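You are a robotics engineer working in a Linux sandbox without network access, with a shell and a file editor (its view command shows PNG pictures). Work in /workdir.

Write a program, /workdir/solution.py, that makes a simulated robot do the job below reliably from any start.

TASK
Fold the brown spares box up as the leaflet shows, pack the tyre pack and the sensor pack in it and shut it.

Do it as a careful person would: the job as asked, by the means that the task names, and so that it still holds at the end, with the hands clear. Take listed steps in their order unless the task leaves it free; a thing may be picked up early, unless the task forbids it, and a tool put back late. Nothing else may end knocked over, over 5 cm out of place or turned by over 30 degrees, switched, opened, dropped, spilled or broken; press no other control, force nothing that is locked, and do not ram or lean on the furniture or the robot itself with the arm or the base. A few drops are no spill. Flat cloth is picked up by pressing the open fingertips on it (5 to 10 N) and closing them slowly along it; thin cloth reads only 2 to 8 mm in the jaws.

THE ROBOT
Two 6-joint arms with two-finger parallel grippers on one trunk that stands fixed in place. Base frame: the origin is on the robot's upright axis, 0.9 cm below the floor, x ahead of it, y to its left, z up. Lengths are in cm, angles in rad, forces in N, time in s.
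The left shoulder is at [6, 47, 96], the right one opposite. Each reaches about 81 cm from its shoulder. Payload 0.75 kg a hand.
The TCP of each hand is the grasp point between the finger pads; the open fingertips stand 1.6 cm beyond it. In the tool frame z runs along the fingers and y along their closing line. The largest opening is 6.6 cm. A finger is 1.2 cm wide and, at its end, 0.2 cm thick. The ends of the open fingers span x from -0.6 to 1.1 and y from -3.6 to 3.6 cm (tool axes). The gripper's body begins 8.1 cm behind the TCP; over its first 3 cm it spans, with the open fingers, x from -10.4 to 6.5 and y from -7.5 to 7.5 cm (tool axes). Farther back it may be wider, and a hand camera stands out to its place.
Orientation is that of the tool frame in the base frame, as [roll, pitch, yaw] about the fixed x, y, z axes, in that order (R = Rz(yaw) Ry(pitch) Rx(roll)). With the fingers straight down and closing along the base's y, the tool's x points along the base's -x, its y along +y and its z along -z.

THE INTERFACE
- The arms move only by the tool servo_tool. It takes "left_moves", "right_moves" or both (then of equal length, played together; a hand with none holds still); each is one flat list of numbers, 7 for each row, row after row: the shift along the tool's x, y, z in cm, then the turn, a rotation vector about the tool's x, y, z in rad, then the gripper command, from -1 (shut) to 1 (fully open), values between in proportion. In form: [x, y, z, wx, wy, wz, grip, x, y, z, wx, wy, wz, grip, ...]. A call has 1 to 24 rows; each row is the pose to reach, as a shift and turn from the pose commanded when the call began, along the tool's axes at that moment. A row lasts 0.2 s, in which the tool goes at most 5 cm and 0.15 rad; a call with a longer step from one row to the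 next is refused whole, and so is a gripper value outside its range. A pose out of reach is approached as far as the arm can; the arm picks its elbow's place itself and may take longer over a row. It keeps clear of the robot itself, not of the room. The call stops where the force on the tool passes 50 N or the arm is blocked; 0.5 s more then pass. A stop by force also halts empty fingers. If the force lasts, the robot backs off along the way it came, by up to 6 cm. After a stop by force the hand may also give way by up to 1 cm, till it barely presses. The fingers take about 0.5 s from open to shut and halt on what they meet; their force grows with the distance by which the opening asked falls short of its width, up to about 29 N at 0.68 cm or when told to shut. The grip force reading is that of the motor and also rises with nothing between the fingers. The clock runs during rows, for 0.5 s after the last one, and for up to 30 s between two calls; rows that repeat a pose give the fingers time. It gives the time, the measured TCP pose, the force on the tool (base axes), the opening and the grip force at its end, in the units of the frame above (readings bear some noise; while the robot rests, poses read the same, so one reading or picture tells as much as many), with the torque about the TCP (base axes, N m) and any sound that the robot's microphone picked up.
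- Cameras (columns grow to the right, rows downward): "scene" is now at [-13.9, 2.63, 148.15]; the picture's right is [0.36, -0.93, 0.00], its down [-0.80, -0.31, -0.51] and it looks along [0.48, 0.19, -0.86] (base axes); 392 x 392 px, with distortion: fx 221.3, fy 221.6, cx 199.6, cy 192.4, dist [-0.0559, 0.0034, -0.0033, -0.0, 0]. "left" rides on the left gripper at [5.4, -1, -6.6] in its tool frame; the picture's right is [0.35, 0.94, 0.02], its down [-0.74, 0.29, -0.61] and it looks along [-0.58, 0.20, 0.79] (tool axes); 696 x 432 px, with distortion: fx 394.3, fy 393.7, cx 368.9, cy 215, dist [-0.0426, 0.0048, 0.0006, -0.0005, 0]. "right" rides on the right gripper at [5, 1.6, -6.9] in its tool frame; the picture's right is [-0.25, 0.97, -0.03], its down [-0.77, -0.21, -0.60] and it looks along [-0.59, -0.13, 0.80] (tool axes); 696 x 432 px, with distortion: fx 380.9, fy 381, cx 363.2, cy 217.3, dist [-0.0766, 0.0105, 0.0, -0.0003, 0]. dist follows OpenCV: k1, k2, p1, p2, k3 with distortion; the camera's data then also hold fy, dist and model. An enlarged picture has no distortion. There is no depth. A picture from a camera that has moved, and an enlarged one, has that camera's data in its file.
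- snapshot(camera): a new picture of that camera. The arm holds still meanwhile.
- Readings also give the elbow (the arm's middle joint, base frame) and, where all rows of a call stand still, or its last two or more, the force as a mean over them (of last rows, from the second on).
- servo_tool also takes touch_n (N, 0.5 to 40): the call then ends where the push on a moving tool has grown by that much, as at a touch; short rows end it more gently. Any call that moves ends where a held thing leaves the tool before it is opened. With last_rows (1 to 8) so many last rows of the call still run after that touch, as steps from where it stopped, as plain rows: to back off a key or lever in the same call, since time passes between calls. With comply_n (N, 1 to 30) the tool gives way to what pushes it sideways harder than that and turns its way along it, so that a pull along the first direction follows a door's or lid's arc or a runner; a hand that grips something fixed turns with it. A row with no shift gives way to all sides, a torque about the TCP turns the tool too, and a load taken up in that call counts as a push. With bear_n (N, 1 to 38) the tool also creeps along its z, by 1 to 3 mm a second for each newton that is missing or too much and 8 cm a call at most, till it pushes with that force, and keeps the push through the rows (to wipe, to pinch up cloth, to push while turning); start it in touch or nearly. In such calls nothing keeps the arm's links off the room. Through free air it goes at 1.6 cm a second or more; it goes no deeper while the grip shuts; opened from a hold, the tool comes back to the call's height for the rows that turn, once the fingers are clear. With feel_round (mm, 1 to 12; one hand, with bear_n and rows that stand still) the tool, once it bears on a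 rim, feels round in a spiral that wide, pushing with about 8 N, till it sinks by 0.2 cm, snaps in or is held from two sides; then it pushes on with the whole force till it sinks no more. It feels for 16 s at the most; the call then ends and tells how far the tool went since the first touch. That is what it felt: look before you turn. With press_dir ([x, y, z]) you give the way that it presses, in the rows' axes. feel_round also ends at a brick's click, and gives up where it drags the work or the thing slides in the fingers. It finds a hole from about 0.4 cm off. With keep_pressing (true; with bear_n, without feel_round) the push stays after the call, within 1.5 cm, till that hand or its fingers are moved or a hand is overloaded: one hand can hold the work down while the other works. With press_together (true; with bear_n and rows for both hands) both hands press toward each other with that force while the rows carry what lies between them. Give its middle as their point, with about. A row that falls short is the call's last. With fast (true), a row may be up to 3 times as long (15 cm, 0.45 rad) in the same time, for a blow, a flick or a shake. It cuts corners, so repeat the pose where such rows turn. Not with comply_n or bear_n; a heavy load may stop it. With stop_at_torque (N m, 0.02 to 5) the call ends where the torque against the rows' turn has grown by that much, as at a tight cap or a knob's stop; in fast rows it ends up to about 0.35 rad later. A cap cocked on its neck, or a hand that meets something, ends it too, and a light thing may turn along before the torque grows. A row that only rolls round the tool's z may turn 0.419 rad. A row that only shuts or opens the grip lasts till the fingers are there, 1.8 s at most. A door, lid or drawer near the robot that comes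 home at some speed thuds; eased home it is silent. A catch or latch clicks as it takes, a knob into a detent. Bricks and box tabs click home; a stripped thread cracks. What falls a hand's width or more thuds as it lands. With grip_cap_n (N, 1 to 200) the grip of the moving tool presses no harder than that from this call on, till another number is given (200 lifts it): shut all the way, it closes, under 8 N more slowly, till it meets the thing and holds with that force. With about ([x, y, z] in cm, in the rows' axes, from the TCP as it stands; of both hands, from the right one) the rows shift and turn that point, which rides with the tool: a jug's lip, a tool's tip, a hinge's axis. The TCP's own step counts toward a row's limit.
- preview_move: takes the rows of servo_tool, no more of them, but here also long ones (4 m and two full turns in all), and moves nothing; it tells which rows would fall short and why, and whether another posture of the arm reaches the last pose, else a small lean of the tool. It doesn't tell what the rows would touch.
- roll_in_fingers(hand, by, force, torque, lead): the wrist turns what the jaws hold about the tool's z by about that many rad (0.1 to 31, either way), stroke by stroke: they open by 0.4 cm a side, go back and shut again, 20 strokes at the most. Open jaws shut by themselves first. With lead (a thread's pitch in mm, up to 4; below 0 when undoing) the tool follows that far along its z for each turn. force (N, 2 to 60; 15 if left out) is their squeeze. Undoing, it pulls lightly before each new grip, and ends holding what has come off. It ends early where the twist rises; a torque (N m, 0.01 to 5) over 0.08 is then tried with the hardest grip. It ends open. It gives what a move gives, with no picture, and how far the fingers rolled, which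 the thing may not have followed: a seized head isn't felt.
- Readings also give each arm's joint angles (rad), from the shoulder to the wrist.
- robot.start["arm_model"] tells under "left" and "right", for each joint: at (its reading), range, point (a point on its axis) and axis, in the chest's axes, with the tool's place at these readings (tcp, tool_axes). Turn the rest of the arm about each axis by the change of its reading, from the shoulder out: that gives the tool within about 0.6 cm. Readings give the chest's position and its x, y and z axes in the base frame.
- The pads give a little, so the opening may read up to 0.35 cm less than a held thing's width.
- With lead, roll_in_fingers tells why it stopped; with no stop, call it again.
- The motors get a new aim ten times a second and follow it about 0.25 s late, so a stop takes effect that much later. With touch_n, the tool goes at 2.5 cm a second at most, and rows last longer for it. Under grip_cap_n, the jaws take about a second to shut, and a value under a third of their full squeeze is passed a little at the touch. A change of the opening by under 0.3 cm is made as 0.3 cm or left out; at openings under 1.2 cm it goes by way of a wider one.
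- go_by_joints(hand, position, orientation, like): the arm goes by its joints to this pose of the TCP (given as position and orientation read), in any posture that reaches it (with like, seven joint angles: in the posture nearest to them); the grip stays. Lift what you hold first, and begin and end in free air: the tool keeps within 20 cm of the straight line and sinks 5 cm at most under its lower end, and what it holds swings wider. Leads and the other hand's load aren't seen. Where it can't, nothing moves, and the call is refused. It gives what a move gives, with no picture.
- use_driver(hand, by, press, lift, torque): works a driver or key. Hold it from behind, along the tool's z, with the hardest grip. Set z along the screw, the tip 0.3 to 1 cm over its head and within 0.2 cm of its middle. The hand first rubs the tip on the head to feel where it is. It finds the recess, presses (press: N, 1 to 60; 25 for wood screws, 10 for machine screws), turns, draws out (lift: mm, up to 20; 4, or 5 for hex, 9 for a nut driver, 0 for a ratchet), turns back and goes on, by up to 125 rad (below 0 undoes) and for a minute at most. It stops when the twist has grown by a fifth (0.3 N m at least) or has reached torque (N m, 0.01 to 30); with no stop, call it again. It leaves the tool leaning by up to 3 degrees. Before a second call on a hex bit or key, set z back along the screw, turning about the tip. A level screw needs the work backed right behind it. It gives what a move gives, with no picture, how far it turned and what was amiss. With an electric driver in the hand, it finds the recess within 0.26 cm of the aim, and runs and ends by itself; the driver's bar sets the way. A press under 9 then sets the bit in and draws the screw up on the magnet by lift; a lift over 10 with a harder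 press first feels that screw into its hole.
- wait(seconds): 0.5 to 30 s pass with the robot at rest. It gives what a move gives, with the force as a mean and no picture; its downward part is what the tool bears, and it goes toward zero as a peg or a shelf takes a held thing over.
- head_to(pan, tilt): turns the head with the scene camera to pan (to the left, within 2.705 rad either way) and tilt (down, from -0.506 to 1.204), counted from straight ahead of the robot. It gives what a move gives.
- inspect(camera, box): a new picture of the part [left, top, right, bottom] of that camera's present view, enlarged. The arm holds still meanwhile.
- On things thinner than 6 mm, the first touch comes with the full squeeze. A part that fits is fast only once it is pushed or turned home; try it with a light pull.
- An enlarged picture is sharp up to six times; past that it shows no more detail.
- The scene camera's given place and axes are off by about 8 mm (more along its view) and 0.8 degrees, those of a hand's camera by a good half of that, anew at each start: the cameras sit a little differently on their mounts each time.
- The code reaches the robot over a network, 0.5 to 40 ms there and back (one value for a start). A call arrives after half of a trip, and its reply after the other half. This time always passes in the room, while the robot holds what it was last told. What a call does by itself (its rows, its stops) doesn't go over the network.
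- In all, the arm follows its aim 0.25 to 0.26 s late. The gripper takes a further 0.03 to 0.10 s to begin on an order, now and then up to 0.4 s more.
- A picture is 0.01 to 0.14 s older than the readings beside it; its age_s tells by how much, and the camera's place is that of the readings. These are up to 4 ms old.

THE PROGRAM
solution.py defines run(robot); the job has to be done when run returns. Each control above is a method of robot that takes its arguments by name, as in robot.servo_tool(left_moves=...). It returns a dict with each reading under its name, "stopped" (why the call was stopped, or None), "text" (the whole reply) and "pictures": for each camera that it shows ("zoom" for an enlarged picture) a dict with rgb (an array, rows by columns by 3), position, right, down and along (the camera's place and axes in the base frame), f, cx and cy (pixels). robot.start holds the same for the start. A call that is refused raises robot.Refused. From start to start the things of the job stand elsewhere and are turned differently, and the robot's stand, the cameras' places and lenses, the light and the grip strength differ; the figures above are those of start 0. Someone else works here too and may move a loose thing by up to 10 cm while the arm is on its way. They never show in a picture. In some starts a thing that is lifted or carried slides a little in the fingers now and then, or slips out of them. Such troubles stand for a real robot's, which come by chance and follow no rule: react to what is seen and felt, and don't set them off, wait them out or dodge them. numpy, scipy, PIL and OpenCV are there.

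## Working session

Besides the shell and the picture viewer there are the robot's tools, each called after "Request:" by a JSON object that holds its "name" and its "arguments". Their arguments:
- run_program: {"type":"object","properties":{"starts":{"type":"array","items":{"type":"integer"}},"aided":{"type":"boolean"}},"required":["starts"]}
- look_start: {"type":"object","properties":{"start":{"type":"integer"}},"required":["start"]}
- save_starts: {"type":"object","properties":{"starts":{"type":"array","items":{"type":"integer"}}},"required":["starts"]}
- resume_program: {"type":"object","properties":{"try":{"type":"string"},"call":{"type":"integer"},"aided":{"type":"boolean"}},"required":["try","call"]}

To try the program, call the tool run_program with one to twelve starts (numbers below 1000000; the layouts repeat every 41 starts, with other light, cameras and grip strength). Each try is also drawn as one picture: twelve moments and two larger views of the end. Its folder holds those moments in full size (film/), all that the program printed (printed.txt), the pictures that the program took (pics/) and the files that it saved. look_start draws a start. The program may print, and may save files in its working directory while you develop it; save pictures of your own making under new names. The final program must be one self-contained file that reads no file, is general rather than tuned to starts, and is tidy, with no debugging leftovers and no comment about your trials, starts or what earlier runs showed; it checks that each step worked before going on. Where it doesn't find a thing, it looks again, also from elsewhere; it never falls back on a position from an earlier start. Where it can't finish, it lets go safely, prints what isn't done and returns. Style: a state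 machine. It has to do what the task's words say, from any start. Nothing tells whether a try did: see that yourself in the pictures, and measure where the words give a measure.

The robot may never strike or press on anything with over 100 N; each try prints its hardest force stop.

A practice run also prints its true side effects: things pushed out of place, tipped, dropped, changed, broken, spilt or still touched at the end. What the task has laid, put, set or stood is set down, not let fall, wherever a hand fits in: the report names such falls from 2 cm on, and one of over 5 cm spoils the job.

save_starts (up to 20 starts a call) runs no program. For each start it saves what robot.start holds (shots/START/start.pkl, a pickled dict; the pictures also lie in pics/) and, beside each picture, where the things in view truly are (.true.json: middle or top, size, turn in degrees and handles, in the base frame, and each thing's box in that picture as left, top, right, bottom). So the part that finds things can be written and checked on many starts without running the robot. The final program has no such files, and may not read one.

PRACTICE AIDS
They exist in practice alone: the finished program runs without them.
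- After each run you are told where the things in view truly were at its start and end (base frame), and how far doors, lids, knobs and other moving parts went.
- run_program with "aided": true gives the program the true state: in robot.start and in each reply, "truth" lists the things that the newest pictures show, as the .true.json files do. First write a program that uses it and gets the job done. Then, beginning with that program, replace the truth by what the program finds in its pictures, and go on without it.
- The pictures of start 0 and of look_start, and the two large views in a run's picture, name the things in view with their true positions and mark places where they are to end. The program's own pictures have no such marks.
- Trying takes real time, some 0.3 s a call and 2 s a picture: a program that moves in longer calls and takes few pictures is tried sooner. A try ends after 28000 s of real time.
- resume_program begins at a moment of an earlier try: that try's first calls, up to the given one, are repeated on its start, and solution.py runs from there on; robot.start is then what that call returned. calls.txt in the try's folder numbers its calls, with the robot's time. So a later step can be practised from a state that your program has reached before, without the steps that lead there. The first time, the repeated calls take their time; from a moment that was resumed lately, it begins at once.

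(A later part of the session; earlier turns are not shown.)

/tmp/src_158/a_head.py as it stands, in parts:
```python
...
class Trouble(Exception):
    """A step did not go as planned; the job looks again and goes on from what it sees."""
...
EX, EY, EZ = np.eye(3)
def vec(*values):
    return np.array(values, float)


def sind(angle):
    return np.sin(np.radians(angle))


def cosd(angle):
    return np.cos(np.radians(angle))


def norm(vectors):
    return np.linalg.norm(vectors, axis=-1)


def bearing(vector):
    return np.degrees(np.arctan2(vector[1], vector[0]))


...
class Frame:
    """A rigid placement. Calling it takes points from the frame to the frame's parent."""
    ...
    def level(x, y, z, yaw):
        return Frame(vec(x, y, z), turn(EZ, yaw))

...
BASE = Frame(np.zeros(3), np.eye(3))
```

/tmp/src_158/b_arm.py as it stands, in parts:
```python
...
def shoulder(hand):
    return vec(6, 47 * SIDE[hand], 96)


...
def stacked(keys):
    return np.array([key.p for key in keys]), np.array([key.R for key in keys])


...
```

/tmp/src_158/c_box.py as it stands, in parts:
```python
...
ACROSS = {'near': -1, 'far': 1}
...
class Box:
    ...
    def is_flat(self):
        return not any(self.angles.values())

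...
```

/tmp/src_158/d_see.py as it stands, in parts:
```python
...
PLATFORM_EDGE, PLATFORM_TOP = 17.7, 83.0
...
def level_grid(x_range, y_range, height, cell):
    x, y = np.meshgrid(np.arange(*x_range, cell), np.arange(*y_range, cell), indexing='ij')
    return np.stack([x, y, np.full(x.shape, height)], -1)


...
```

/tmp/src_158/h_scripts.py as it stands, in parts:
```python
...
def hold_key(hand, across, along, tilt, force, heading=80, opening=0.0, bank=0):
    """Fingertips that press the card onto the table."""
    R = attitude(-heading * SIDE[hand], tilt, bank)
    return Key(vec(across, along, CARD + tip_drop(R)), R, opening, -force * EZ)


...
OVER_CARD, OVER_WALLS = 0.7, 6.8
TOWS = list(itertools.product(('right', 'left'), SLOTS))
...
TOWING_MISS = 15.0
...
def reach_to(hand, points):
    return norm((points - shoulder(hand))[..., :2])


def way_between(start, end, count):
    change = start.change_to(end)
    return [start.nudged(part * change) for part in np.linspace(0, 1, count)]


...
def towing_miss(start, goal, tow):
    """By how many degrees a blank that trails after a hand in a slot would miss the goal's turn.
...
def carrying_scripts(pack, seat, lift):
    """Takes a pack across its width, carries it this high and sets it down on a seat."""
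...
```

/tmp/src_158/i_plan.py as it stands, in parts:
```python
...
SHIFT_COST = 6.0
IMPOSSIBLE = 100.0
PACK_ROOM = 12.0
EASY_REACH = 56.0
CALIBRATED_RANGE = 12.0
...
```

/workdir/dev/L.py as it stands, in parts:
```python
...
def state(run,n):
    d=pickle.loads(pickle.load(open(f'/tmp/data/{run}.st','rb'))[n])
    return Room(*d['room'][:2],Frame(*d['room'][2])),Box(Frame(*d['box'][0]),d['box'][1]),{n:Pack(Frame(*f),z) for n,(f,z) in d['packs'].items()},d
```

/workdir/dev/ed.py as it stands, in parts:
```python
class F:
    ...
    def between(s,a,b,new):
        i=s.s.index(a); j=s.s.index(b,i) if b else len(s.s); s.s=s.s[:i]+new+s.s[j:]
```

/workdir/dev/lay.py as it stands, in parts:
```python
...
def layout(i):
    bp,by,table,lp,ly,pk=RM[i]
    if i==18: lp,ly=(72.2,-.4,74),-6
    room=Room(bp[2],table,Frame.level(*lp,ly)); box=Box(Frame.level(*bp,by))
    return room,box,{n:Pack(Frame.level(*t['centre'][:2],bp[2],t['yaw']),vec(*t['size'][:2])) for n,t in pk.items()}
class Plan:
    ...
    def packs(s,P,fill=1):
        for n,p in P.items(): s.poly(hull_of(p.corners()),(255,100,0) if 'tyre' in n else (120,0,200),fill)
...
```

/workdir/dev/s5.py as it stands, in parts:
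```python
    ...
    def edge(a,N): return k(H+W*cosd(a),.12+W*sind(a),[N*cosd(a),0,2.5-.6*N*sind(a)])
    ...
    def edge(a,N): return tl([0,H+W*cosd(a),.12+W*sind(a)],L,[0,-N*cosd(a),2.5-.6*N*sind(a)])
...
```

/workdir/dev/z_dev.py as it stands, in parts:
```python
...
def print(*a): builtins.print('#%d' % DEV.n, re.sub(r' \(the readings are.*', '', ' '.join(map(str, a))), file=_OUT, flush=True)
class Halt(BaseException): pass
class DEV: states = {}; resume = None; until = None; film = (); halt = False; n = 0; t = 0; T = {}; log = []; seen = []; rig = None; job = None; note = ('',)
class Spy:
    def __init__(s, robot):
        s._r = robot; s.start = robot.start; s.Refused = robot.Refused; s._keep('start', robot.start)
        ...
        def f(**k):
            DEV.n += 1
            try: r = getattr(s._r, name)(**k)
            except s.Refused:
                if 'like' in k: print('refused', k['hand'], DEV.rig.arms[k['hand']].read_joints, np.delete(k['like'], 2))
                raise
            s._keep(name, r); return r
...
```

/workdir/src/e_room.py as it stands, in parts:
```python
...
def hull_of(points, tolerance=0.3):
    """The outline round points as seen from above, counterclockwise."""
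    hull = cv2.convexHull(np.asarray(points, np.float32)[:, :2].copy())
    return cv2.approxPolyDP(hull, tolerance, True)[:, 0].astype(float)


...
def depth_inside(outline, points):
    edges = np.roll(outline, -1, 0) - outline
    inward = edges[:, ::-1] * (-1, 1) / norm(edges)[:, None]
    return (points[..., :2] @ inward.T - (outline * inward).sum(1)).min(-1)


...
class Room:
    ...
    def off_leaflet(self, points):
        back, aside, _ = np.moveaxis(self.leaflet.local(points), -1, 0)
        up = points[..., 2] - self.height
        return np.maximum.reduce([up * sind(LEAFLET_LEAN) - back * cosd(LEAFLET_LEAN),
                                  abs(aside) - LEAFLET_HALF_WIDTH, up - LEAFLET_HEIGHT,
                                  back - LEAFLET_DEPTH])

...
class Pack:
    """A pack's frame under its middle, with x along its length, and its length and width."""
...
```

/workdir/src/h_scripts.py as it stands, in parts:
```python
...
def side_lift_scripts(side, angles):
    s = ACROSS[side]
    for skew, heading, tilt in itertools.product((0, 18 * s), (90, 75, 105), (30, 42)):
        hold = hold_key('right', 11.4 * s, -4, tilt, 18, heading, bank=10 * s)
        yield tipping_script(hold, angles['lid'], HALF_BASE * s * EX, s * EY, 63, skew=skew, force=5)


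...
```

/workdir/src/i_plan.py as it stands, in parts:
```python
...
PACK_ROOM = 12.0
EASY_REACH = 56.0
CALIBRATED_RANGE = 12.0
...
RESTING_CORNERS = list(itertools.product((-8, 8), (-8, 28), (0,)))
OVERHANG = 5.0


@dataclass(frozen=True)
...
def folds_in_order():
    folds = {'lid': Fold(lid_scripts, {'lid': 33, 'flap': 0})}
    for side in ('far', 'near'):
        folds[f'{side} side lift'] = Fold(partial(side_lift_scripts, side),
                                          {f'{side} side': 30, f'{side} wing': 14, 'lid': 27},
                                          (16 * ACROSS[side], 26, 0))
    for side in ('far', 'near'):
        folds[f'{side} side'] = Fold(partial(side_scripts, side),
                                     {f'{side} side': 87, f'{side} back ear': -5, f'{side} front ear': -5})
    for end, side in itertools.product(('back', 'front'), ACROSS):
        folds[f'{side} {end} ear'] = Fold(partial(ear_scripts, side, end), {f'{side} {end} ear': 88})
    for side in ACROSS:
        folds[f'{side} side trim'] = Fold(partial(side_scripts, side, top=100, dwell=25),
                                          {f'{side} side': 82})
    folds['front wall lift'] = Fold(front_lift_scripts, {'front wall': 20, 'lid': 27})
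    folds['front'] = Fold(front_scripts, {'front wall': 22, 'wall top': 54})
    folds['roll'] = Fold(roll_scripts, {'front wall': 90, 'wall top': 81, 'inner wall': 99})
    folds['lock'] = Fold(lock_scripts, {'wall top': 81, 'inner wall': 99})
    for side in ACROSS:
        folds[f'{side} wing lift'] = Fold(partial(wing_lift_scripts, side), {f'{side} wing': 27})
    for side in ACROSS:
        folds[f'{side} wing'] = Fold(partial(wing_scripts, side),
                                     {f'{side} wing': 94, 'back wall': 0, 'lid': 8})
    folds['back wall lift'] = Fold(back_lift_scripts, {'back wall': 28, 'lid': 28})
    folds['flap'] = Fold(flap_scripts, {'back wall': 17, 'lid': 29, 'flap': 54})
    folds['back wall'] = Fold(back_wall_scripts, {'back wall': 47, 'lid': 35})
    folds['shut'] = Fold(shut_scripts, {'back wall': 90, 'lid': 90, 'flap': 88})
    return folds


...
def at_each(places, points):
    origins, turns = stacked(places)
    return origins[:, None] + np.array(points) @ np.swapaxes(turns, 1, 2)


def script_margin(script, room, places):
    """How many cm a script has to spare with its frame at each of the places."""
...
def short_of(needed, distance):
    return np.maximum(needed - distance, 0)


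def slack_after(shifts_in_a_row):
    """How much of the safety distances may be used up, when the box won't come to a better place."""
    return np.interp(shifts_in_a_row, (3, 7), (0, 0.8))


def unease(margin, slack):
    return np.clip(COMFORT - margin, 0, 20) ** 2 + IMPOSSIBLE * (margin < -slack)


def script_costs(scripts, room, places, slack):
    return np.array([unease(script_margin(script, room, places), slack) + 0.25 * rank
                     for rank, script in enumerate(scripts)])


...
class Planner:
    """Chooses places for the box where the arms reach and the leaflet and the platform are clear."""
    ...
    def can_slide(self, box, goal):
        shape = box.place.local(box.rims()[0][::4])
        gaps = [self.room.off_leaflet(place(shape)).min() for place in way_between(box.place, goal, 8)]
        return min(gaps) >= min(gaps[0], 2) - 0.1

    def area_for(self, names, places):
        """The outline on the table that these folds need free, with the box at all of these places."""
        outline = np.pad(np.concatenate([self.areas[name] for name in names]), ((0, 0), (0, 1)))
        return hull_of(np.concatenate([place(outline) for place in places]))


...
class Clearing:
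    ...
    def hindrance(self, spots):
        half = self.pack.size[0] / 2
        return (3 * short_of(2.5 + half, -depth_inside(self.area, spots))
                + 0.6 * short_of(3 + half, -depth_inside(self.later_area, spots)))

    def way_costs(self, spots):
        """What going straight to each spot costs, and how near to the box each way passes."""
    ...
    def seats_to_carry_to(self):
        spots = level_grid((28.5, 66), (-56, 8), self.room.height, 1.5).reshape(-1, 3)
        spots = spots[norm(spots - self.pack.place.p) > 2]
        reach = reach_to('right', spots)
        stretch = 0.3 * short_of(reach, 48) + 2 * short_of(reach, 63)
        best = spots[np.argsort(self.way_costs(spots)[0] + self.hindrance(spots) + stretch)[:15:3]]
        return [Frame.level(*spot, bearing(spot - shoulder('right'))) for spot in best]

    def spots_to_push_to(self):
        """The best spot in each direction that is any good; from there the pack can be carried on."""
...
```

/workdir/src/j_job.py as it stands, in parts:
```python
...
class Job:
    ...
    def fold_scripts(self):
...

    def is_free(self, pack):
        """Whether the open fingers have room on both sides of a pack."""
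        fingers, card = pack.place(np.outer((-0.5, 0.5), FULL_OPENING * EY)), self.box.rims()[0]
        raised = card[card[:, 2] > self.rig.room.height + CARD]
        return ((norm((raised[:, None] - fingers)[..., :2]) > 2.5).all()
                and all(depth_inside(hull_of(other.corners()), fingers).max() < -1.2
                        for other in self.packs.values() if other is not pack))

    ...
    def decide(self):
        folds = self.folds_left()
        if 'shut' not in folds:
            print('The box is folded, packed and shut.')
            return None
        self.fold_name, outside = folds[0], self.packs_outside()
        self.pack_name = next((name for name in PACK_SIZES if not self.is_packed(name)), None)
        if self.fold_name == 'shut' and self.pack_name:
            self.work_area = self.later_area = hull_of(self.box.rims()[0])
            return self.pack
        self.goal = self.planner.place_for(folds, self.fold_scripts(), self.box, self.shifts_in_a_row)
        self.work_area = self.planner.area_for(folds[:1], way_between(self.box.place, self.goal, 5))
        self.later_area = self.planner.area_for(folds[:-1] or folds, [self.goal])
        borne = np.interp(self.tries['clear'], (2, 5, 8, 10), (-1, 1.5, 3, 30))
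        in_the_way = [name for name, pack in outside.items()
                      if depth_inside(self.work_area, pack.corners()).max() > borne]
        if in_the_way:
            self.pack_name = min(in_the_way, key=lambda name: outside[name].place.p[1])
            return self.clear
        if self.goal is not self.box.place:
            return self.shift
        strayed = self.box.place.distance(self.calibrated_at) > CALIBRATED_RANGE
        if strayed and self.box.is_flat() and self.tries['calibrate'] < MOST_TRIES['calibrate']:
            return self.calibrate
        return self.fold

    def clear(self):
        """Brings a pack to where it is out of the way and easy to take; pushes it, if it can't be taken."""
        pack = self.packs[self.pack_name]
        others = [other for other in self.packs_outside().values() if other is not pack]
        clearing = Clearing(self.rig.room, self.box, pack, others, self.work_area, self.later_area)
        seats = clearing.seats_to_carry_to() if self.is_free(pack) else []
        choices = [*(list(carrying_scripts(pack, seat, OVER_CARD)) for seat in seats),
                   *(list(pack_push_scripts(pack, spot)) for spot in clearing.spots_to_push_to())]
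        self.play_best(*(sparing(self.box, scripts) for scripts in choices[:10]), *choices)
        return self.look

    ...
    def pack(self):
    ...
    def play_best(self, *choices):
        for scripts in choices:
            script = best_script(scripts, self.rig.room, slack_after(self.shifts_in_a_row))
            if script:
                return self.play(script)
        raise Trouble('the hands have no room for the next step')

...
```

```bash
cd /workdir && cat > /tmp/t6.py <<'E'
import sys; sys.path.insert(0,'/workdir/dev')
from why import *
room,box,P,d=state('159_start29',1184); pl=Planner(room)
X=np.arange(34,49,2.); Y=np.arange(10,-13,-2.)
for n in eval(sys.argv[1]):
    print(n,'  columns y=',Y)
    rows=['' for x in X]
    for a in (-12,0,12,24):
        W=[Frame.level(x,y,room.height,a) for x in X[::-1] for y in Y]
        m=np.max([script_margin(s,room,W) for s in pl.scripts[n]],0); card=at_each(W,pl.shapes[n])
        m=np.min([m,room.off_leaflet(card).min(1)-1,2*(card[...,0].min(1)-PLATFORM_EDGE)-1],0).reshape(len(X),-1)
        t=(depth_inside(room.table,at_each(W,RESTING_CORNERS)).min(1)+OVERHANG).reshape(len(X),-1)
        for k in range(len(X)): rows[k]+=' | '+' '.join('.' if v<0 else (str(min(int(v),9)) if u>0 else 'abcdefghij'[min(int(v),9)]) for v,u in zip(m[k],t[k]))
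    for x,r in zip(X[::-1],rows): print(int(x),r)
E
python3 /tmp/t6.py "['lid','far side lift','near side lift','front wall lift','front','near wing','far wing','back wall lift','flap','shut']"
```

```text
lid   columns y= [ 10.   8.   6.   4.   2.   0.  -2.  -4.  -6.  -8. -10. -12.]
48  | . . . . . . . . 0 1 0 . | . . . . . . . . 0 1 3 4 | . . . . . . . . . 1 2 3 | . . . . . . . . . 0 2 3
46  | . . . . . . . 0 2 3 2 1 | . . . . . . . 0 2 3 4 5 | . . . . . . . 0 1 2 4 5 | . . . . . . . . 1 2 2 2
44  | . . . . . . 0 2 3 4 3 2 | . . . . . . 0 2 3 4 5 6 | . . . . . . . 1 3 4 5 5 | . . . . . . . 1 1 1 1 2
42  | . . . . . 0 2 3 4 5 5 e | . . . . . 0 1 3 4 5 6 h | . . . . . . 1 2 4 4 4 e | . . . . . . 1 1 1 1 1 1
40  | . . . . 0 1 3 4 4 f g f | . . . . . 1 3 4 5 g h h | . . . . . 1 2 4 4 3 d d | . . . . . . . . . . . .
38  | . . . . 1 2 4 4 f g f f | . . . . 1 2 4 5 g g g g | . . . . 0 2 3 3 d d d d | . . . . . . . . . . . .
36  | . . . 0 2 3 e e e e e e | . . . 0 2 3 f f g g g g | . . . . . . . . . . . . | . . . . . . . . . . . .
34  | . . . 0 0 a a a a a a a | . . . 1 3 d d d d d d d | . . . . . . . . . . . . | . . . . . . . . . . . .
far side lift   columns y= [ 10.   8.   6.   4.   2.   0.  -2.  -4.  -6.  -8. -10. -12.]
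48  | . . . . . . . . . . . . | . . . . . . . . . . . . | . . . . . . . . . . . . | . . . . . . . . . . . .
46  | . . . . . . . . . . . . | . . . . . . . . 1 2 2 1 | . . . . . . . . . . . . | . . . . . . . . . . . .
44  | . . . . . . . . . . . . | . . . . . . . . 0 2 3 3 | . . . . . . . . . 0 1 1 | . . . . . . . . . . . .
42  | . . . . . . . . . . . . | . . . . . . . . 0 1 3 e | . . . . . . . 0 1 2 2 d | . . . . . . . . . . . .
40  | . . . . . . . . . . . . | . . . . . . . 0 1 c e f | . . . . . . 0 1 2 3 d e | . . . . . . . . . . . .
38  | . . . . . . 0 1 a a . . | . . . . . . 0 1 c e f g | . . . . . 0 1 1 b b b c | . . . . . . . . . . . .
36  | . . . . . 0 b c d c c b | . . . . . . b c d e e e | . . . . 0 0 0 . . . a a | . . . . . . . . . . . .
34  | . . . . . . a a a a a a | . . . . . b c c d d d d | . . . . . . . . . . . . | . . . . . . . . . . . .
near side lift   columns y= [ 10.   8.   6.   4.   2.   0.  -2.  -4.  -6.  -8. -10. -12.]
48  | . . . . . . . . . . . . | . . . . . . . 0 1 0 . . | . . . . . . 0 1 1 . . . | . . . . . . . . 0 . . .
46  | . . . . . . . . . . . . | . . . . . . 0 1 . . . . | . . . . . . . . . . . . | . . . . . . . . . . . .
44  | . . . . . . . . . . . . | . . . . . . 0 . . . . . | . . . . . . . . . . . . | . . . . . . . . . . . .
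42  | . . . . . . . . . . . . | . . . . . . . . . . . . | . . . . . . . . . . . . | . . . . . . . . . . . .
40  | . . . . . . . . . . . . | . . . . . . . . . . . . | . . . . . . . . . . . . | . . . . . . . . . . . .
38  | . . . . . . . . . . . . | . . . . . . . . . . . . | . . . . . . . . . . . . | . . . . . . . . . . . .
36  | . . . . . . . . . . . . | . . . . . . . . . . . . | . . . . . . . . . . . . | . . . . . . . . . . . .
34  | . . . . . . . . . . . . | . . . . . . . . . . . . | . . . . . . . . . . . . | . . . . . . . . . . . .
front wall lift   columns y= [ 10.   8.   6.   4.   2.   0.  -2.  -4.  -6.  -8. -10. -12.]
48  | . . . . . . . . . . . . | . . . . . . . . . . . . | . . . 0 2 3 3 3 3 2 1 0 | . . . . . 0 1 1 1 1 1 1
46  | . . . . . . . . . . . . | . . . . . . 0 1 . 0 . . | . . 0 1 3 4 4 4 4 3 2 1 | . . . 0 . . . . . . 0 0
44  | . . . . . . . . . . . . | . . . . . . 1 2 1 1 1 . | . 0 1 3 4 5 5 5 6 4 3 2 | . . . . . . . . . . . .
42  | . . . . . . . . . . . . | . . . . . 1 2 3 2 0 . . | 0 1 2 4 5 5 5 5 5 4 2 a | . . . . . . . . . . . .
40  | . . . . . . . . . . . . | . . . . 0 2 3 1 . . . . | 1 2 4 5 4 4 3 3 3 1 . . | . . . . . . . . . . . .
38  | . . . . . . . . . . . . | . . . 0 2 3 0 . . . . . | 2 3 3 3 2 2 1 1 a . . . | . . . . . . . . . . . .
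36  | . . . . . . . . . . . . | . . 0 2 2 0 . . . . . . | 0 0 0 0 0 0 0 . . . . . | . . . . . . . . . . . .
34  | . . . . . . . . . . . . | . 0 1 1 . . . . . . . . | . . . . . . . . . . . . | . . . . . . . . . . . .
front   columns y= [ 10.   8.   6.   4.   2.   0.  -2.  -4.  -6.  -8. -10. -12.]
48  | . . . . . . . . . . 0 . | . . . . . . . . . . 1 3 | . . . . . . . . . 0 2 3 | . . . . . . . . . . . .
46  | . . . . . . . . . 0 . . | . . . . . . . . . 1 2 . | . . . . . . . . 0 2 3 4 | . . . . . . . . 0 0 0 0
44  | . . . . . . . . . . . . | . . . . . . . . 1 1 . . | . . . . . . . . 2 3 3 1 | . . . . . . . 0 2 2 2 2
42  | . . . . . . . . . . . . | . . . . . . . 1 0 . . . | . . . . . . . 1 3 3 0 . | . . . . . . . 2 3 4 4 3
40  | . . . . . . . . . . . . | . . . . . . 0 . . . . . | . . . . . . 1 3 2 . . . | . . . . . . 0 0 0 0 0 a
38  | . . . . . . . . . . . . | . . . . . . . . . . . . | . . . . . 0 2 1 . . . . | . . . . . . . . . . . .
36  | . . . . . . . . . . . . | . . . . . . . . . . . . | . . . . . 0 0 . . . . . | . . . . . . . . . . . .
34  | . . . . . . . . . . . . | . . . . . . . . . . . . | . . . . . . . . . . . . | . . . . . . . . . . . .
near wing   columns y= [ 10.   8.   6.   4.   2.   0.  -2.  -4.  -6.  -8. -10. -12.]
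48  | . . . . . . . . . . . . | . . . . . . . . . . . . | . . . . . . . . . . . . | . . . . . . . . . . . 0
46  | . . . . . . . . . . . 0 | . . . . . . . . . . . 0 | . . . . . . . . . . . 1 | . . . . . . . . . . . 0
44  | . . . . . . . . . . 0 2 | . . . . . . . . . . 0 2 | . . . . . . . . . . 1 2 | . . . . . . . . . . . .
42  | . . . . . . . . . 0 2 d | . . . . . . . . . 0 2 d | . . . . . . . . . 0 0 a | . . . . . . . . . . . .
40  | . . . . . . . . 0 c d e | . . . . . . . . 0 c d d | . . . . . . . . . . . . | . . . . . . . . . . . .
38  | . . . . . . . . b d d e | . . . . . . . 0 b b b b | . . . . . . . . . . . . | . . . . . . . . . . . .
36  | . . . . . . . b c d e f | . . . . . . . . . . . . | . . . . . . . . . . . . | . . . . . . . . . . . .
34  | . . . . . . a c c d d d | . . . . . . . . . . . . | . . . . . . . . . . . . | . . . . . . . . . . . .
far wing   columns y= [ 10.   8.   6.   4.   2.   0.  -2.  -4.  -6.  -8. -10. -12.]
48  | . . . . . . . . . . . . | . . . . . . . . 0 0 1 . | . . . . . . . 0 2 3 5 5 | . . . . . . 0 2 3 4 5 6
46  | . . . . . . . . . . . . | . . . . . . . 0 2 2 3 2 | . . . . . . 0 2 3 4 5 6 | . . . . . . 1 3 4 5 5 5
44  | . . . . . . . . . . . . | . . . . . . . 1 3 3 4 3 | . . . . . . 1 3 4 5 6 6 | . . . . . 1 2 4 4 4 4 4
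42  | . . . . . . . 0 0 . . . | . . . . . . 1 2 4 4 5 f | . . . . . 0 2 4 5 5 6 g | . . . . 0 2 3 3 3 3 4 4
40  | . . . . . . 0 2 2 c b . | . . . . . 0 2 3 4 f f f | . . . . . 1 3 4 5 5 f f | . . . . 1 3 3 3 3 3 3 d
38  | . . . . . . 1 3 d e d c | . . . . . 1 3 4 e g f e | . . . . 0 2 4 5 f f f f | . . . 0 0 0 0 0 0 a a a
36  | . . . . . 0 c d e f e d | . . . . 0 2 d e f f e e | . . . . 1 3 3 d d d d d | . . . . . . . . . . . .
34  | . . . . . b d d f f e d | . . . . 1 c d d d d d d | . . . 0 1 1 b b b b b b | . . . . . . . . . . . .
back wall lift   columns y= [ 10.   8.   6.   4.   2.   0.  -2.  -4.  -6.  -8. -10. -12.]
48  | . . . . . . . . . . . . | . . . . . . . . . . . . | . . . . . . . 0 . . . . | . . . . . . . 0 0 . . .
46  | . . . . . . . . . . . . | . . . . . . . . . . . . | . . . . . . 1 2 0 . . . | . . . . . . . . . 0 . .
44  | . . . . . . . . . . . . | . . . . . . . 0 0 . . . | . . . . . 1 2 3 1 0 . . | . . . . . . . . . . . .
42  | . . . . . . . . . . . . | . . . . . . 0 1 1 0 . . | . . . . 1 2 4 4 3 1 0 . | . . . . . . . . . . . .
40  | . . . . . . . . . . . . | . . . . . 0 1 2 2 b a . | . . . 0 2 4 3 3 3 2 b . | . . . . . . . . . . . .
38  | . . . . . . . . a a . . | . . . . 0 1 2 4 e c b . | . . 0 2 2 2 2 1 b b c a | . . . . . . . . . . . .
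36  | . . . . . . . a b c a . | . . . 0 1 2 d f f d c a | . . 1 1 1 0 0 a a a a a | . . . . . . . . . . . .
34  | . . . . . . a b c c a . | . . . 1 2 d f g e c . . | . 0 0 0 . . . . . . . . | . . . . . . . . . . . .
flap   columns y= [ 10.   8.   6.   4.   2.   0.  -2.  -4.  -6.  -8. -10. -12.]
48  | . . . 0 1 2 1 . . . . . | . . . . 0 1 3 1 . . . . | . . . . . 0 1 3 1 . . . | . . . . . . 0 1 0 . . .
46  | . . 0 1 3 4 2 1 . . . . | . . . 0 2 3 4 3 1 . . . | . . . . 0 2 3 4 2 0 . . | . . . . . 0 1 3 1 . . .
44  | . . 1 2 4 5 4 2 1 . . . | . . 0 1 3 4 6 4 3 1 . . | . . . 0 2 3 4 5 3 2 . . | . . . . 0 1 3 4 2 1 . .
42  | . 1 2 4 5 7 5 4 2 1 . . | . 0 1 3 4 6 7 5 4 2 1 . | . . 0 1 3 4 6 6 4 3 1 . | . . . 0 1 3 4 4 3 2 0 .
40  | 0 2 3 5 6 7 5 3 0 . . . | . 1 2 4 5 7 8 5 3 b . . | . 0 1 3 4 6 7 6 5 4 b . | . . 0 1 3 4 4 4 4 3 1 .
38  | 1 3 4 6 6 4 2 0 . . . . | 0 2 4 5 7 7 4 2 a . . . | . 1 2 4 6 6 6 5 d b . . | . . 0 1 2 3 4 3 3 d b .
36  | 2 4 6 6 3 1 . . . . . . | 1 3 5 6 6 3 b . . . . . | 0 2 4 4 5 5 4 c a . . . | . . . . a a a a a a . .
34  | 3 5 5 2 0 . . . . . . . | 2 4 6 5 3 a . . . . . . | 1 2 2 3 3 3 b . . . . . | . . . . . . . . . . . .
shut   columns y= [ 10.   8.   6.   4.   2.   0.  -2.  -4.  -6.  -8. -10. -12.]
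48  | . . . . . . . . 0 0 . . | . . . . . . . . 1 2 3 2 | . . . . . . . . 0 1 3 4 | . . . . . . . . . 0 0 1
46  | . . . . . . . 0 2 1 1 0 | . . . . . . . 1 2 3 4 4 | . . . . . . . 0 2 3 4 5 | . . . . . . . 0 1 2 2 2
44  | . . . . . . 0 1 3 3 2 1 | . . . . . . 1 2 3 5 5 4 | . . . . . . 0 2 3 4 6 5 | . . . . . . 0 1 2 3 3 2
42  | . . . . . 0 1 3 3 3 1 . | . . . . . 0 2 3 5 5 3 b | . . . . . 0 1 3 4 6 5 d | . . . . . . . 0 1 2 2 2
40  | . . . . 0 1 2 2 2 a . . | . . . . 0 2 3 5 4 c a . | . . . . 0 1 3 4 6 5 c a | . . . . . . . . 0 0 0 a
38  | . . . 0 1 2 1 1 . . . . | . . . 0 1 3 4 3 b . . . | . . . . 1 2 3 3 e b . . | . . . . . . . . . . a a
36  | . . . 1 1 1 a . . . . . | . . . 1 2 4 c a . . . . | . . . 0 1 1 1 c a . . . | . . . . . . . . . . . .
34  | . . 0 0 0 . . . . . . . | . . 0 2 3 c . . . . . . | . . 0 . . . a a . . . . | . . . . . . . . . . . .
```

```bash
cd /workdir && sed -n 112,230p src/i_plan.py; cat > /tmp/t7.py <<'E'
import sys; sys.path.insert(0,'/workdir/dev')
from why import *
room,box,P=layout(18)
for r in range(60,76,2):
    o=[]
    for dy in (0,30,60,90):
        p=Pack(Frame.level(*(shoulder('right')+r*vec(cosd(25),sind(25),0))[:2],room.height,25+dy),vec(7,4.5))
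        seat=Frame.level(45,-25,room.height,30); room.leaflet=Frame.level(100,0,74,0)
        o.append('%5.1f/%5.1f'%tuple(max(script_margin(s,room,[BASE])[0] for s in carrying_scripts(p,q,l)) for q,l in ((seat,OVER_CARD),(Frame.level(42,-6,room.height,90),OVER_WALLS))))
    print(r,*o)
E
python3 /tmp/t7.py
```

```text
             for hand in SIDE for key in keys_of(script, hand)]
    points = np.concatenate([box.rims()[0], *hands])
    return points[points[:, 2] < PACK_HEIGHT + 1]


class Planner:
    """Chooses places for the box where the arms reach and the leaflet and the platform are clear."""

    def __init__(self, room):
        self.room = room
        self.places = [Frame.level(x, y, room.height, yaw) for x, y, yaw in itertools.product(
            np.arange(30, 48, 1.25), np.arange(-30, 13, 2), np.arange(-24, 25, 6))]
        self.shapes, self.areas, self.scripts, box = {}, {}, {}, Box(BASE)
        for name, fold in FOLDS.items():
            self.scripts[name] = list(fold.scripts(box.angles))
            self.areas[name] = hull_of(table_used(box, self.scripts[name][0]))
            before, box = box, box.folded(fold.leaves)
            self.shapes[name] = np.r_[[fold.swing], before.rims()[0], box.rims()[0]][::8]
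        self.costs = {name: self.cost(name, self.places) for name in FOLDS}

    def cost(self, name, places, scripts=None, slack=0.0):
        room, card = self.room, at_each(places, self.shapes[name])
        fits = np.min([room.off_leaflet(card).min(1) - 1, 2 * (card[..., 0].min(1) - PLATFORM_EDGE) - 1,
                       depth_inside(room.table, at_each(places, RESTING_CORNERS)).min(1) + OVERHANG], 0)
        front = at_each(places, [self.shapes[name][:, 1].min() * EY])[:, 0]
        crowding = 0.1 * short_of(PACK_ROOM, depth_inside(room.table, front))
        remoteness = 0.15 * short_of(abs(stacked(places)[0][:, 1]), MIDDLE_STRIP)
        return (script_costs(scripts or self.scripts[name], room, places, slack).min(0)
                + unease(fits, slack) + crowding + remoteness)

    def place_for(self, names, scripts, box, shifts_in_a_row):
        """Where the box should lie for the first fold's scripts, with few shifts for all of the folds."""
        costs = [self.cost(names[0], self.places + [box.place], scripts, slack_after(shifts_in_a_row)),
                 *(np.r_[self.costs[name], self.cost(name, [box.place])] for name in names[1:])]
        total = np.zeros(len(self.places) + 1)
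        for cost in reversed(costs):
            total = cost + np.minimum(total, total.min() + SHIFT_COST)
        distances = vec(*map(box.place.distance, self.places))
        total[:-1] += SHIFT_COST + shifts_in_a_row ** 2 / 2 + 0.03 * distances
        if box.is_flat():
            off_best = vec(*map(self.places[total[:-1].argmin()].distance, self.places + [box.place]))
            total += 0.5 * short_of(off_best, CALIBRATED_RANGE - 4)
            total[:-1] += [0.1 * min(TOWING_MISS, *(towing_miss(box.place, place, tow) for tow in TOWS)) ** 2
                           for place in self.places]
        for index in np.argsort(total):
            if index == len(self.places) or self.can_slide(box, self.places[index]):
                return (self.places + [box.place])[index]

    def can_slide(self, box, goal):
        shape = box.place.local(box.rims()[0][::4])
        gaps = [self.room.off_leaflet(place(shape)).min() for place in way_between(box.place, goal, 8)]
        return min(gaps) >= min(gaps[0], 2) - 0.1

    def area_for(self, names, places):
        """The outline on the table that these folds need free, with the box at all of these places."""
        outline = np.pad(np.concatenate([self.areas[name] for name in names]), ((0, 0), (0, 1)))
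        return hull_of(np.concatenate([place(outline) for place in places]))


@dataclass
class Clearing:
    """Chooses spots for a pack: off the areas that the work needs now and later, and in easy reach."""
    room: Room
    box: Box
    pack: Pack
    others: list
    area: np.ndarray
    later_area: np.ndarray

    def hindrance(self, spots):
        half = self.pack.size[0] / 2
        return (3 * short_of(2.5 + half, -depth_inside(self.area, spots))
                + 0.6 * short_of(3 + half, -depth_inside(self.later_area, spots)))

    def way_costs(self, spots):
        """What going straight to each spot costs, and how near to the box each way passes."""
        room, start = self.room, self.pack.place.p
        ways = start + np.multiply.outer(np.linspace(0.1, 1, 10), spots - start)
        off_box = -depth_inside(hull_of(self.box.rims()[0]), ways)
        cost = (0.1 * norm(spots - start) + 5 * short_of(5, depth_inside(room.table, spots))
                + 5 * short_of(min(8, room.off_leaflet(start)), room.off_leaflet(ways).min(0))
                + 0.5 * short_of(4, off_box.min(0)))
        for other in self.others:
            cost += (2 * short_of(10, norm(spots - other.place.p))
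                     + 0.7 * short_of(8, norm(ways - other.place.p).min(0)))
        return cost, off_box

    def seats_to_carry_to(self):
        spots = level_grid((28.5, 66), (-56, 8), self.room.height, 1.5).reshape(-1, 3)
        spots = spots[norm(spots - self.pack.place.p) > 2]
        reach = reach_to('right', spots)
        stretch = 0.3 * short_of(reach, 48) + 2 * short_of(reach, 63)
        best = spots[np.argsort(self.way_costs(spots)[0] + self.hindrance(spots) + stretch)[:15:3]]
        return [Frame.level(*spot, bearing(spot - shoulder('right'))) for spot in best]

    def spots_to_push_to(self):
        """The best spot in each direction that is any good; from there the pack can be carried on."""
        start = self.pack.place.p
        directions = np.array([turn(EZ, angle) @ EX for angle in range(0, 360, 12)])[:, None]
        spots, behind = start + directions * np.arange(5, 35, 1.5)[:, None], -6 * directions
        cost, off_box = self.way_costs(spots)
        stretch = np.min([np.maximum(reach_to(hand, start + behind) - 3, reach_to(hand, spots + behind))
                          for hand in SIDE], 0)
        cost += (np.minimum(self.hindrance(spots), 4) + 2 * short_of(reach_to('right', spots), EASY_REACH)
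                 + 3 * short_of(7, off_box[-1]) + 5 * short_of(7, depth_inside(self.room.table, spots))
                 + 3 * short_of(stretch, 70) + IMPOSSIBLE * (off_box.min(0) < np.minimum(off_box[0], 0)))
        for other in self.others:
            cost += 5 * short_of(3, -depth_inside(hull_of(other.corners()), start + behind))
        return [spots[way, cost[way].argmin()] for way in np.argsort(cost.min(1))
                if cost[way].min() < cost.min() + 40]

60   2.6/  7.1   2.1/  7.2   2.0/  4.3  -1.8/ -1.5
62   2.0/  5.2   2.0/  6.7   0.8/  2.1  -5.2/ -4.9
64   2.0/  5.6   2.0/  4.9  -0.2/ -0.8  -5.2/ -4.9
66   1.2/  4.8   0.8/  2.9  -3.4/ -5.1  -6.9/ -6.9
68  -1.5/  2.7   0.8/  0.3  -5.8/ -5.5  -8.9/ -8.9
70  -1.5/  0.0   0.8/ -4.6  -6.5/ -6.2 -10.8/-10.8
72  -3.7/ -5.5  -1.1/ -5.9  -7.1/ -7.5 -12.8/-12.8
74  -4.0/ -6.2  -5.5/ -6.2  -7.6/ -9.5 -14.8/-14.8
```

```bash
cd /workdir && cat > /tmp/e3.py <<'E'
import sys; sys.path.insert(0,'dev'); from ed import F
with F('h') as f:
    f.sub('''    for skew, heading, tilt in itertools.product((0, 18 * s), (90, 75, 105), (30, 42)):
        hold = hold_key('right', 11.4 * s, -4, tilt, 18, heading, bank=10 * s)''','''    for along, skew, heading, tilt in itertools.product((-4, 4), (0, 18 * s), (90, 75, 105), (30, 42)):
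        hold = hold_key('right', 11.4 * s, along, tilt, 18, heading, bank=10 * s)''')
with F('i') as f:
    f.sub('''    for side in ACROSS:
        folds[f'{side} wing'] =''','''    for side in ('far', 'near'):
        folds[f'{side} wing'] =''')
    f.sub('''        self.shapes, self.areas, self.scripts, box =''','''        spots = level_grid((29, 70), (-56, 8), room.height, 3).reshape(-1, 3)
        self.pack_spots = spots[(depth_inside(room.table, spots) > 4.5) & (room.off_leaflet(spots) > 8)
                                & (reach_to('right', spots) < FULL_REACH)]
        self.shapes, self.areas, self.scripts, box =''')
    f.sub('''EASY_REACH = 56.0''','''EASY_REACH, FULL_REACH = 56.0, 66.0''')
    f.between('''        front = at_each(places''','''    def can_slide(''','''        return (script_costs(scripts or self.scripts[name], room, places, slack).min(0) + unease(fits, slack)
                + self.crowding(name, places) + 0.15 * short_of(abs(stacked(places)[0][:, 1]), MIDDLE_STRIP))

    def crowding(self, name, places):
        """What it costs that a fold leaves little of the table for the packs."""
        origins, turns = stacked(places)
        gaps = -depth_inside(self.areas[name], (self.pack_spots - origins[:, None]) @ turns)
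        front = at_each(places, [self.shapes[name][:, 1].min() * EY])[:, 0]
        return (20 * np.exp(-np.interp(gaps, (4, 7), (0, 0.4)).sum(1))
                + 0.1 * short_of(PACK_ROOM, depth_inside(self.room.table, front)))

    def places_for(self, names, scripts, box, setbacks):
        """Where the box should lie for each of these folds, with few shifts; the first has these scripts."""
        places, totals = self.places + [box.place], [np.zeros(1)]
        for name in reversed(names):
            cost = (self.cost(name, places, scripts, slack_after(setbacks)) if name == names[0] else
                    np.r_[self.costs[name], self.cost(name, [box.place])])
            totals.insert(0, cost + np.minimum(totals[0], totals[0].min() + SHIFT_COST))
        total = totals[0]
        total[:-1] += SHIFT_COST + setbacks ** 2 / 2 + 0.03 * vec(*map(box.place.distance, self.places))
        if box.is_flat():
            off_best = vec(*map(self.places[total[:-1].argmin()].distance, places))
            total += 0.5 * short_of(off_best, CALIBRATED_RANGE - 4)
            total[:-1] += [0.1 * min(TOWING_MISS, *(towing_miss(box.place, place, tow) for tow in TOWS)) ** 2
                           for place in self.places]
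        chosen = [next(index for index in np.argsort(total) if self.can_slide(box, places[index]))]
        for total in totals[1:-1]:
            chosen.append(chosen[-1] if total[chosen[-1]] < total.min() + SHIFT_COST else total.argmin())
        return [places[index] for index in chosen]

''')
    f.between('''    def area_for(''','''@dataclass
class Clearing''','''    def area_for(self, names, places):
        """The outline on the table that these folds need free, each with the box at its place."""
        return hull_of(np.concatenate([place(np.pad(self.areas[name], ((0, 0), (0, 1))))
                                       for name, place in zip(names, places)]))


''')
    f.between('''    def hindrance(''','''    def way_costs(''','''    def hindrance(self, points, size=0.0):
        """What it costs that a pack reaches to these points, and `size` beyond them."""
        now, later = (-depth_inside(area, points) - size for area in (self.area, self.later_area))
        return 2.5 * short_of(2, now) + 0.6 * short_of(5, now) + 0.8 * short_of(4.5, later)

''')
    f.sub('''        cost = (0.1 * norm(spots - start) + 5 * short_of(5, depth_inside(room.table, spots))
                + 5 * short_of(min(8, room.off_leaflet(start)), room.off_leaflet(ways).min(0))
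                + 0.5 * short_of(4, off_box.min(0)))''','''        cost = (0.1 * norm(spots - start) + 0.5 * short_of(4, off_box.min(0))
                + 5 * short_of(min(8, room.off_leaflet(start)), room.off_leaflet(ways).min(0)))''')
    f.between('''    def seats_to_carry_to(''','''    def spots_to_push_to(''','''    def seats_to_carry_to(self):
        """A few good seats, each of which leaves a good spot for the other pack, too."""
        room, spots = self.room, level_grid((28.5, 68), (-56, 8), self.room.height, 1.5).reshape(-1, 3)
        seats = [Frame.level(*spot, bearing(spot - shoulder('right')) + aside)
                 for aside in SEAT_TURNS for spot in spots]
        corners = at_each(seats, replace(self.pack, place=BASE).corners()).reshape(-1, len(spots), 8, 3)
        reach = reach_to('right', spots)
        cost = (self.hindrance(corners).max(-1) + 0.03 * abs(SEAT_TURNS[:, None])
                + 0.3 * short_of(reach, 48) + short_of(reach, 63) + 4 * short_of(reach, FULL_REACH)
                + 5 * short_of(5, depth_inside(room.table, spots)) + short_of(8, room.off_leaflet(spots)))
        for other in self.others:
            cost += ((cost.min(0) + 2 * short_of(10, norm(spots - spots[:, None]))).min(1)
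                     + 3 * short_of(2.5, -depth_inside(hull_of(other.corners()), corners).max(-1)))
        cost += self.way_costs(spots)[0] + IMPOSSIBLE * (norm(spots - self.pack.place.p) < 1.5)
        return [seats[index] for index in np.argsort(cost, axis=None)[:21:3]]

''')
    f.sub('''        cost += (np.minimum(self.hindrance(spots), 4) + 2 * short_of(reach_to('right', spots), EASY_REACH)
''','''        cost += (np.minimum(self.hindrance(spots, self.pack.size[0] / 2), 4)
                 + 2 * short_of(reach_to('right', spots), EASY_REACH)
''')
    f.sub('5 * short_of(7, depth_inside(self.room.table, spots))','8 * short_of(7, depth_inside(self.room.table, spots))')
    f.sub('''OVERHANG = 5.0
''','''OVERHANG = 5.0
SEAT_TURNS = vec(0, 25, -25)
''')
    f.s=f.s.replace('shifts_in_a_row','setbacks')
with F('j') as f:
    f.between('''        self.goal = self.planner.place_for''','''        if in_the_way:''','''        places = self.planner.places_for(folds, self.fold_scripts(), self.box, self.setbacks)
        self.goal = places[0]
        self.work_area = self.planner.area_for(folds[:1] * 5, way_between(self.box.place, self.goal, 5))
        self.later_area = self.planner.area_for(folds[:-1] or folds, places)
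        in_the_way = [name for name, pack in outside.items() if self.is_in_the_way(pack)]
''')
    f.sub('''    def is_free(self, pack):''','''    def is_in_the_way(self, pack):
        """A pack that can't be cleared away may be nudged by the card, but never to the table's edge."""
        nudge = min(np.interp(self.tries['clear'], (2, 5, 8, 10), (-1, 1.5, 3, 8)),
                    max(depth_inside(self.rig.room.table, pack.place.p) - 3, 0))
        return depth_inside(self.work_area, pack.corners()).max() > nudge

    def is_free(self, pack):''')
    f.sub('''        raise Trouble('the hands have no room''','''        self.setbacks += 1
        raise Trouble('the hands have no room''')
    f.sub('choices[:10]','choices[:12]')
    f.s=f.s.replace('shifts_in_a_row','setbacks')
E
python3 /tmp/e3.py;  export OMP_NUM_THREADS=1; time python3 dev/sim.py "[28,29]" 0 "range(5)" v | grep -v "^The box"
```

```text
28 0 40s CAL Cs(62,-35) Ct(61,-24) [34 -18 6]rt [35 -24 6]rt CAL l [39 -28 18] fsl [39 -28 6] nsl [32 -16 0] fs [38 -12 12] ns [38 -10 0] nw [34 -6 6] l P P
28 1 44s M(37,-43) CAL Cs(61,-35) [34 -18 6]rt Ct(63,-45) [35 -26 6]rt CAL l [39 -28 18] fsl [39 -28 6] nsl [35 -16 6] fs [38 -12 12] [38 -12 12] ns [38 -12 12] nbe [38 -10 0] nw [34 -6 6] l P P
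28 2 46s M(33,-40) CAL Cs(61,-46) Ct(64,-30) [35 -24 6]rt [35 -26 6]rt CAL l [39 -28 18] fsl [39 -28 6] nsl [35 -16 6] fs [38 -12 12] ns [38 -12 12] nbe [38 -10 0] nw [34 -6 6] [34 -6 6] l P P
28 3 45s M(44,-41) CAL Ct(63,-45) Cs(63,-32) [34 -26 0]rt [35 -26 6]rt CAL l [39 -30 18] fsl [39 -28 6] [39 -28 6] nsl [31 -16 0] fs [38 -12 12] ns [32 -16 -12] nw [34 -12 6] [34 -12 6] [34 -12 6] [34 -12 6] l P P
28 4 39s CAL Cs(60,-45) Ct(64,-30) [35 -24 6]rt [35 -24 6]rt CAL l [39 -28 18] fsl [39 -28 6] nsl [35 -16 6] fs [38 -12 12] ns [39 -14 18] fw [38 -10 0] nw [34 -6 0] l P P
29 0 38s CAL Ct(53,-23) Rs(47,-7) Cs(62,-16) [38 -2 12]lt [38 -2 12]rt CAL l [40 -6 -6] Ct(53,-24) [44 10 0] fs [40 -6 6] fwl P P
29 2 31s CAL Ct(53,-22) Rs(46,-9) Cs(61,-14) [38 -2 12]lt [38 -2 12]rt [38 -6 12]rt Ct(51,-23) Ct(50,-24) Ct(51,-23) Ct(49,-24) Ct(51,-23) Ct(49,-25) Ct(51,-23) Ct(50,-24) Ct(51,-23) Ct(50,-24) Ct(51,-23) GIVEUP "clear" was tried too often
29 1 37s M(46,-14) CAL Cs(49,-25) Rt(46,-8) Ct(61,-17) [38 -2 12]lt [38 -2 12]rt CAL l Cs(52,-25) [40 -6 -6] nsl [44 10 0] [44 10 0] fs [40 -6 6] fwl [40 -6 0] nw [36 2 6] l P P
29 4 32s CAL Ct(53,-23) Rs(48,-9) Cs(61,-16) [38 -2 12]lt [38 -2 12]rt [38 -4 12]rt [38 -6 12]rb Ct(51,-23) Ct(52,-23) Ct(54,-24) Ct(53,-23) Ct(51,-23) Ct(53,-25) Ct(53,-23) Ct(51,-24) Ct(53,-23) Ct(51,-23) Ct(52,-23) GIVEUP "clear" was tried too often
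29 3 39s CAL Cs(49,-25) Rt(45,-7) Ct(62,-17) [38 -2 12]lt [38 -2 12]rt CAL l Cs(53,-22) [40 -4 -6] nsl [44 10 0] [44 10 0]lb fs Cs(57,-8) [40 -6 6]rb [40 -6 6] fwl TOUCHs1 [36 2 6] l P P
n 10 bad, shifts, clears, cals [0.9 7.7 5.3 1.8]
real	4m37.121s
user	8m20.867s
sys	0m34.989s
```

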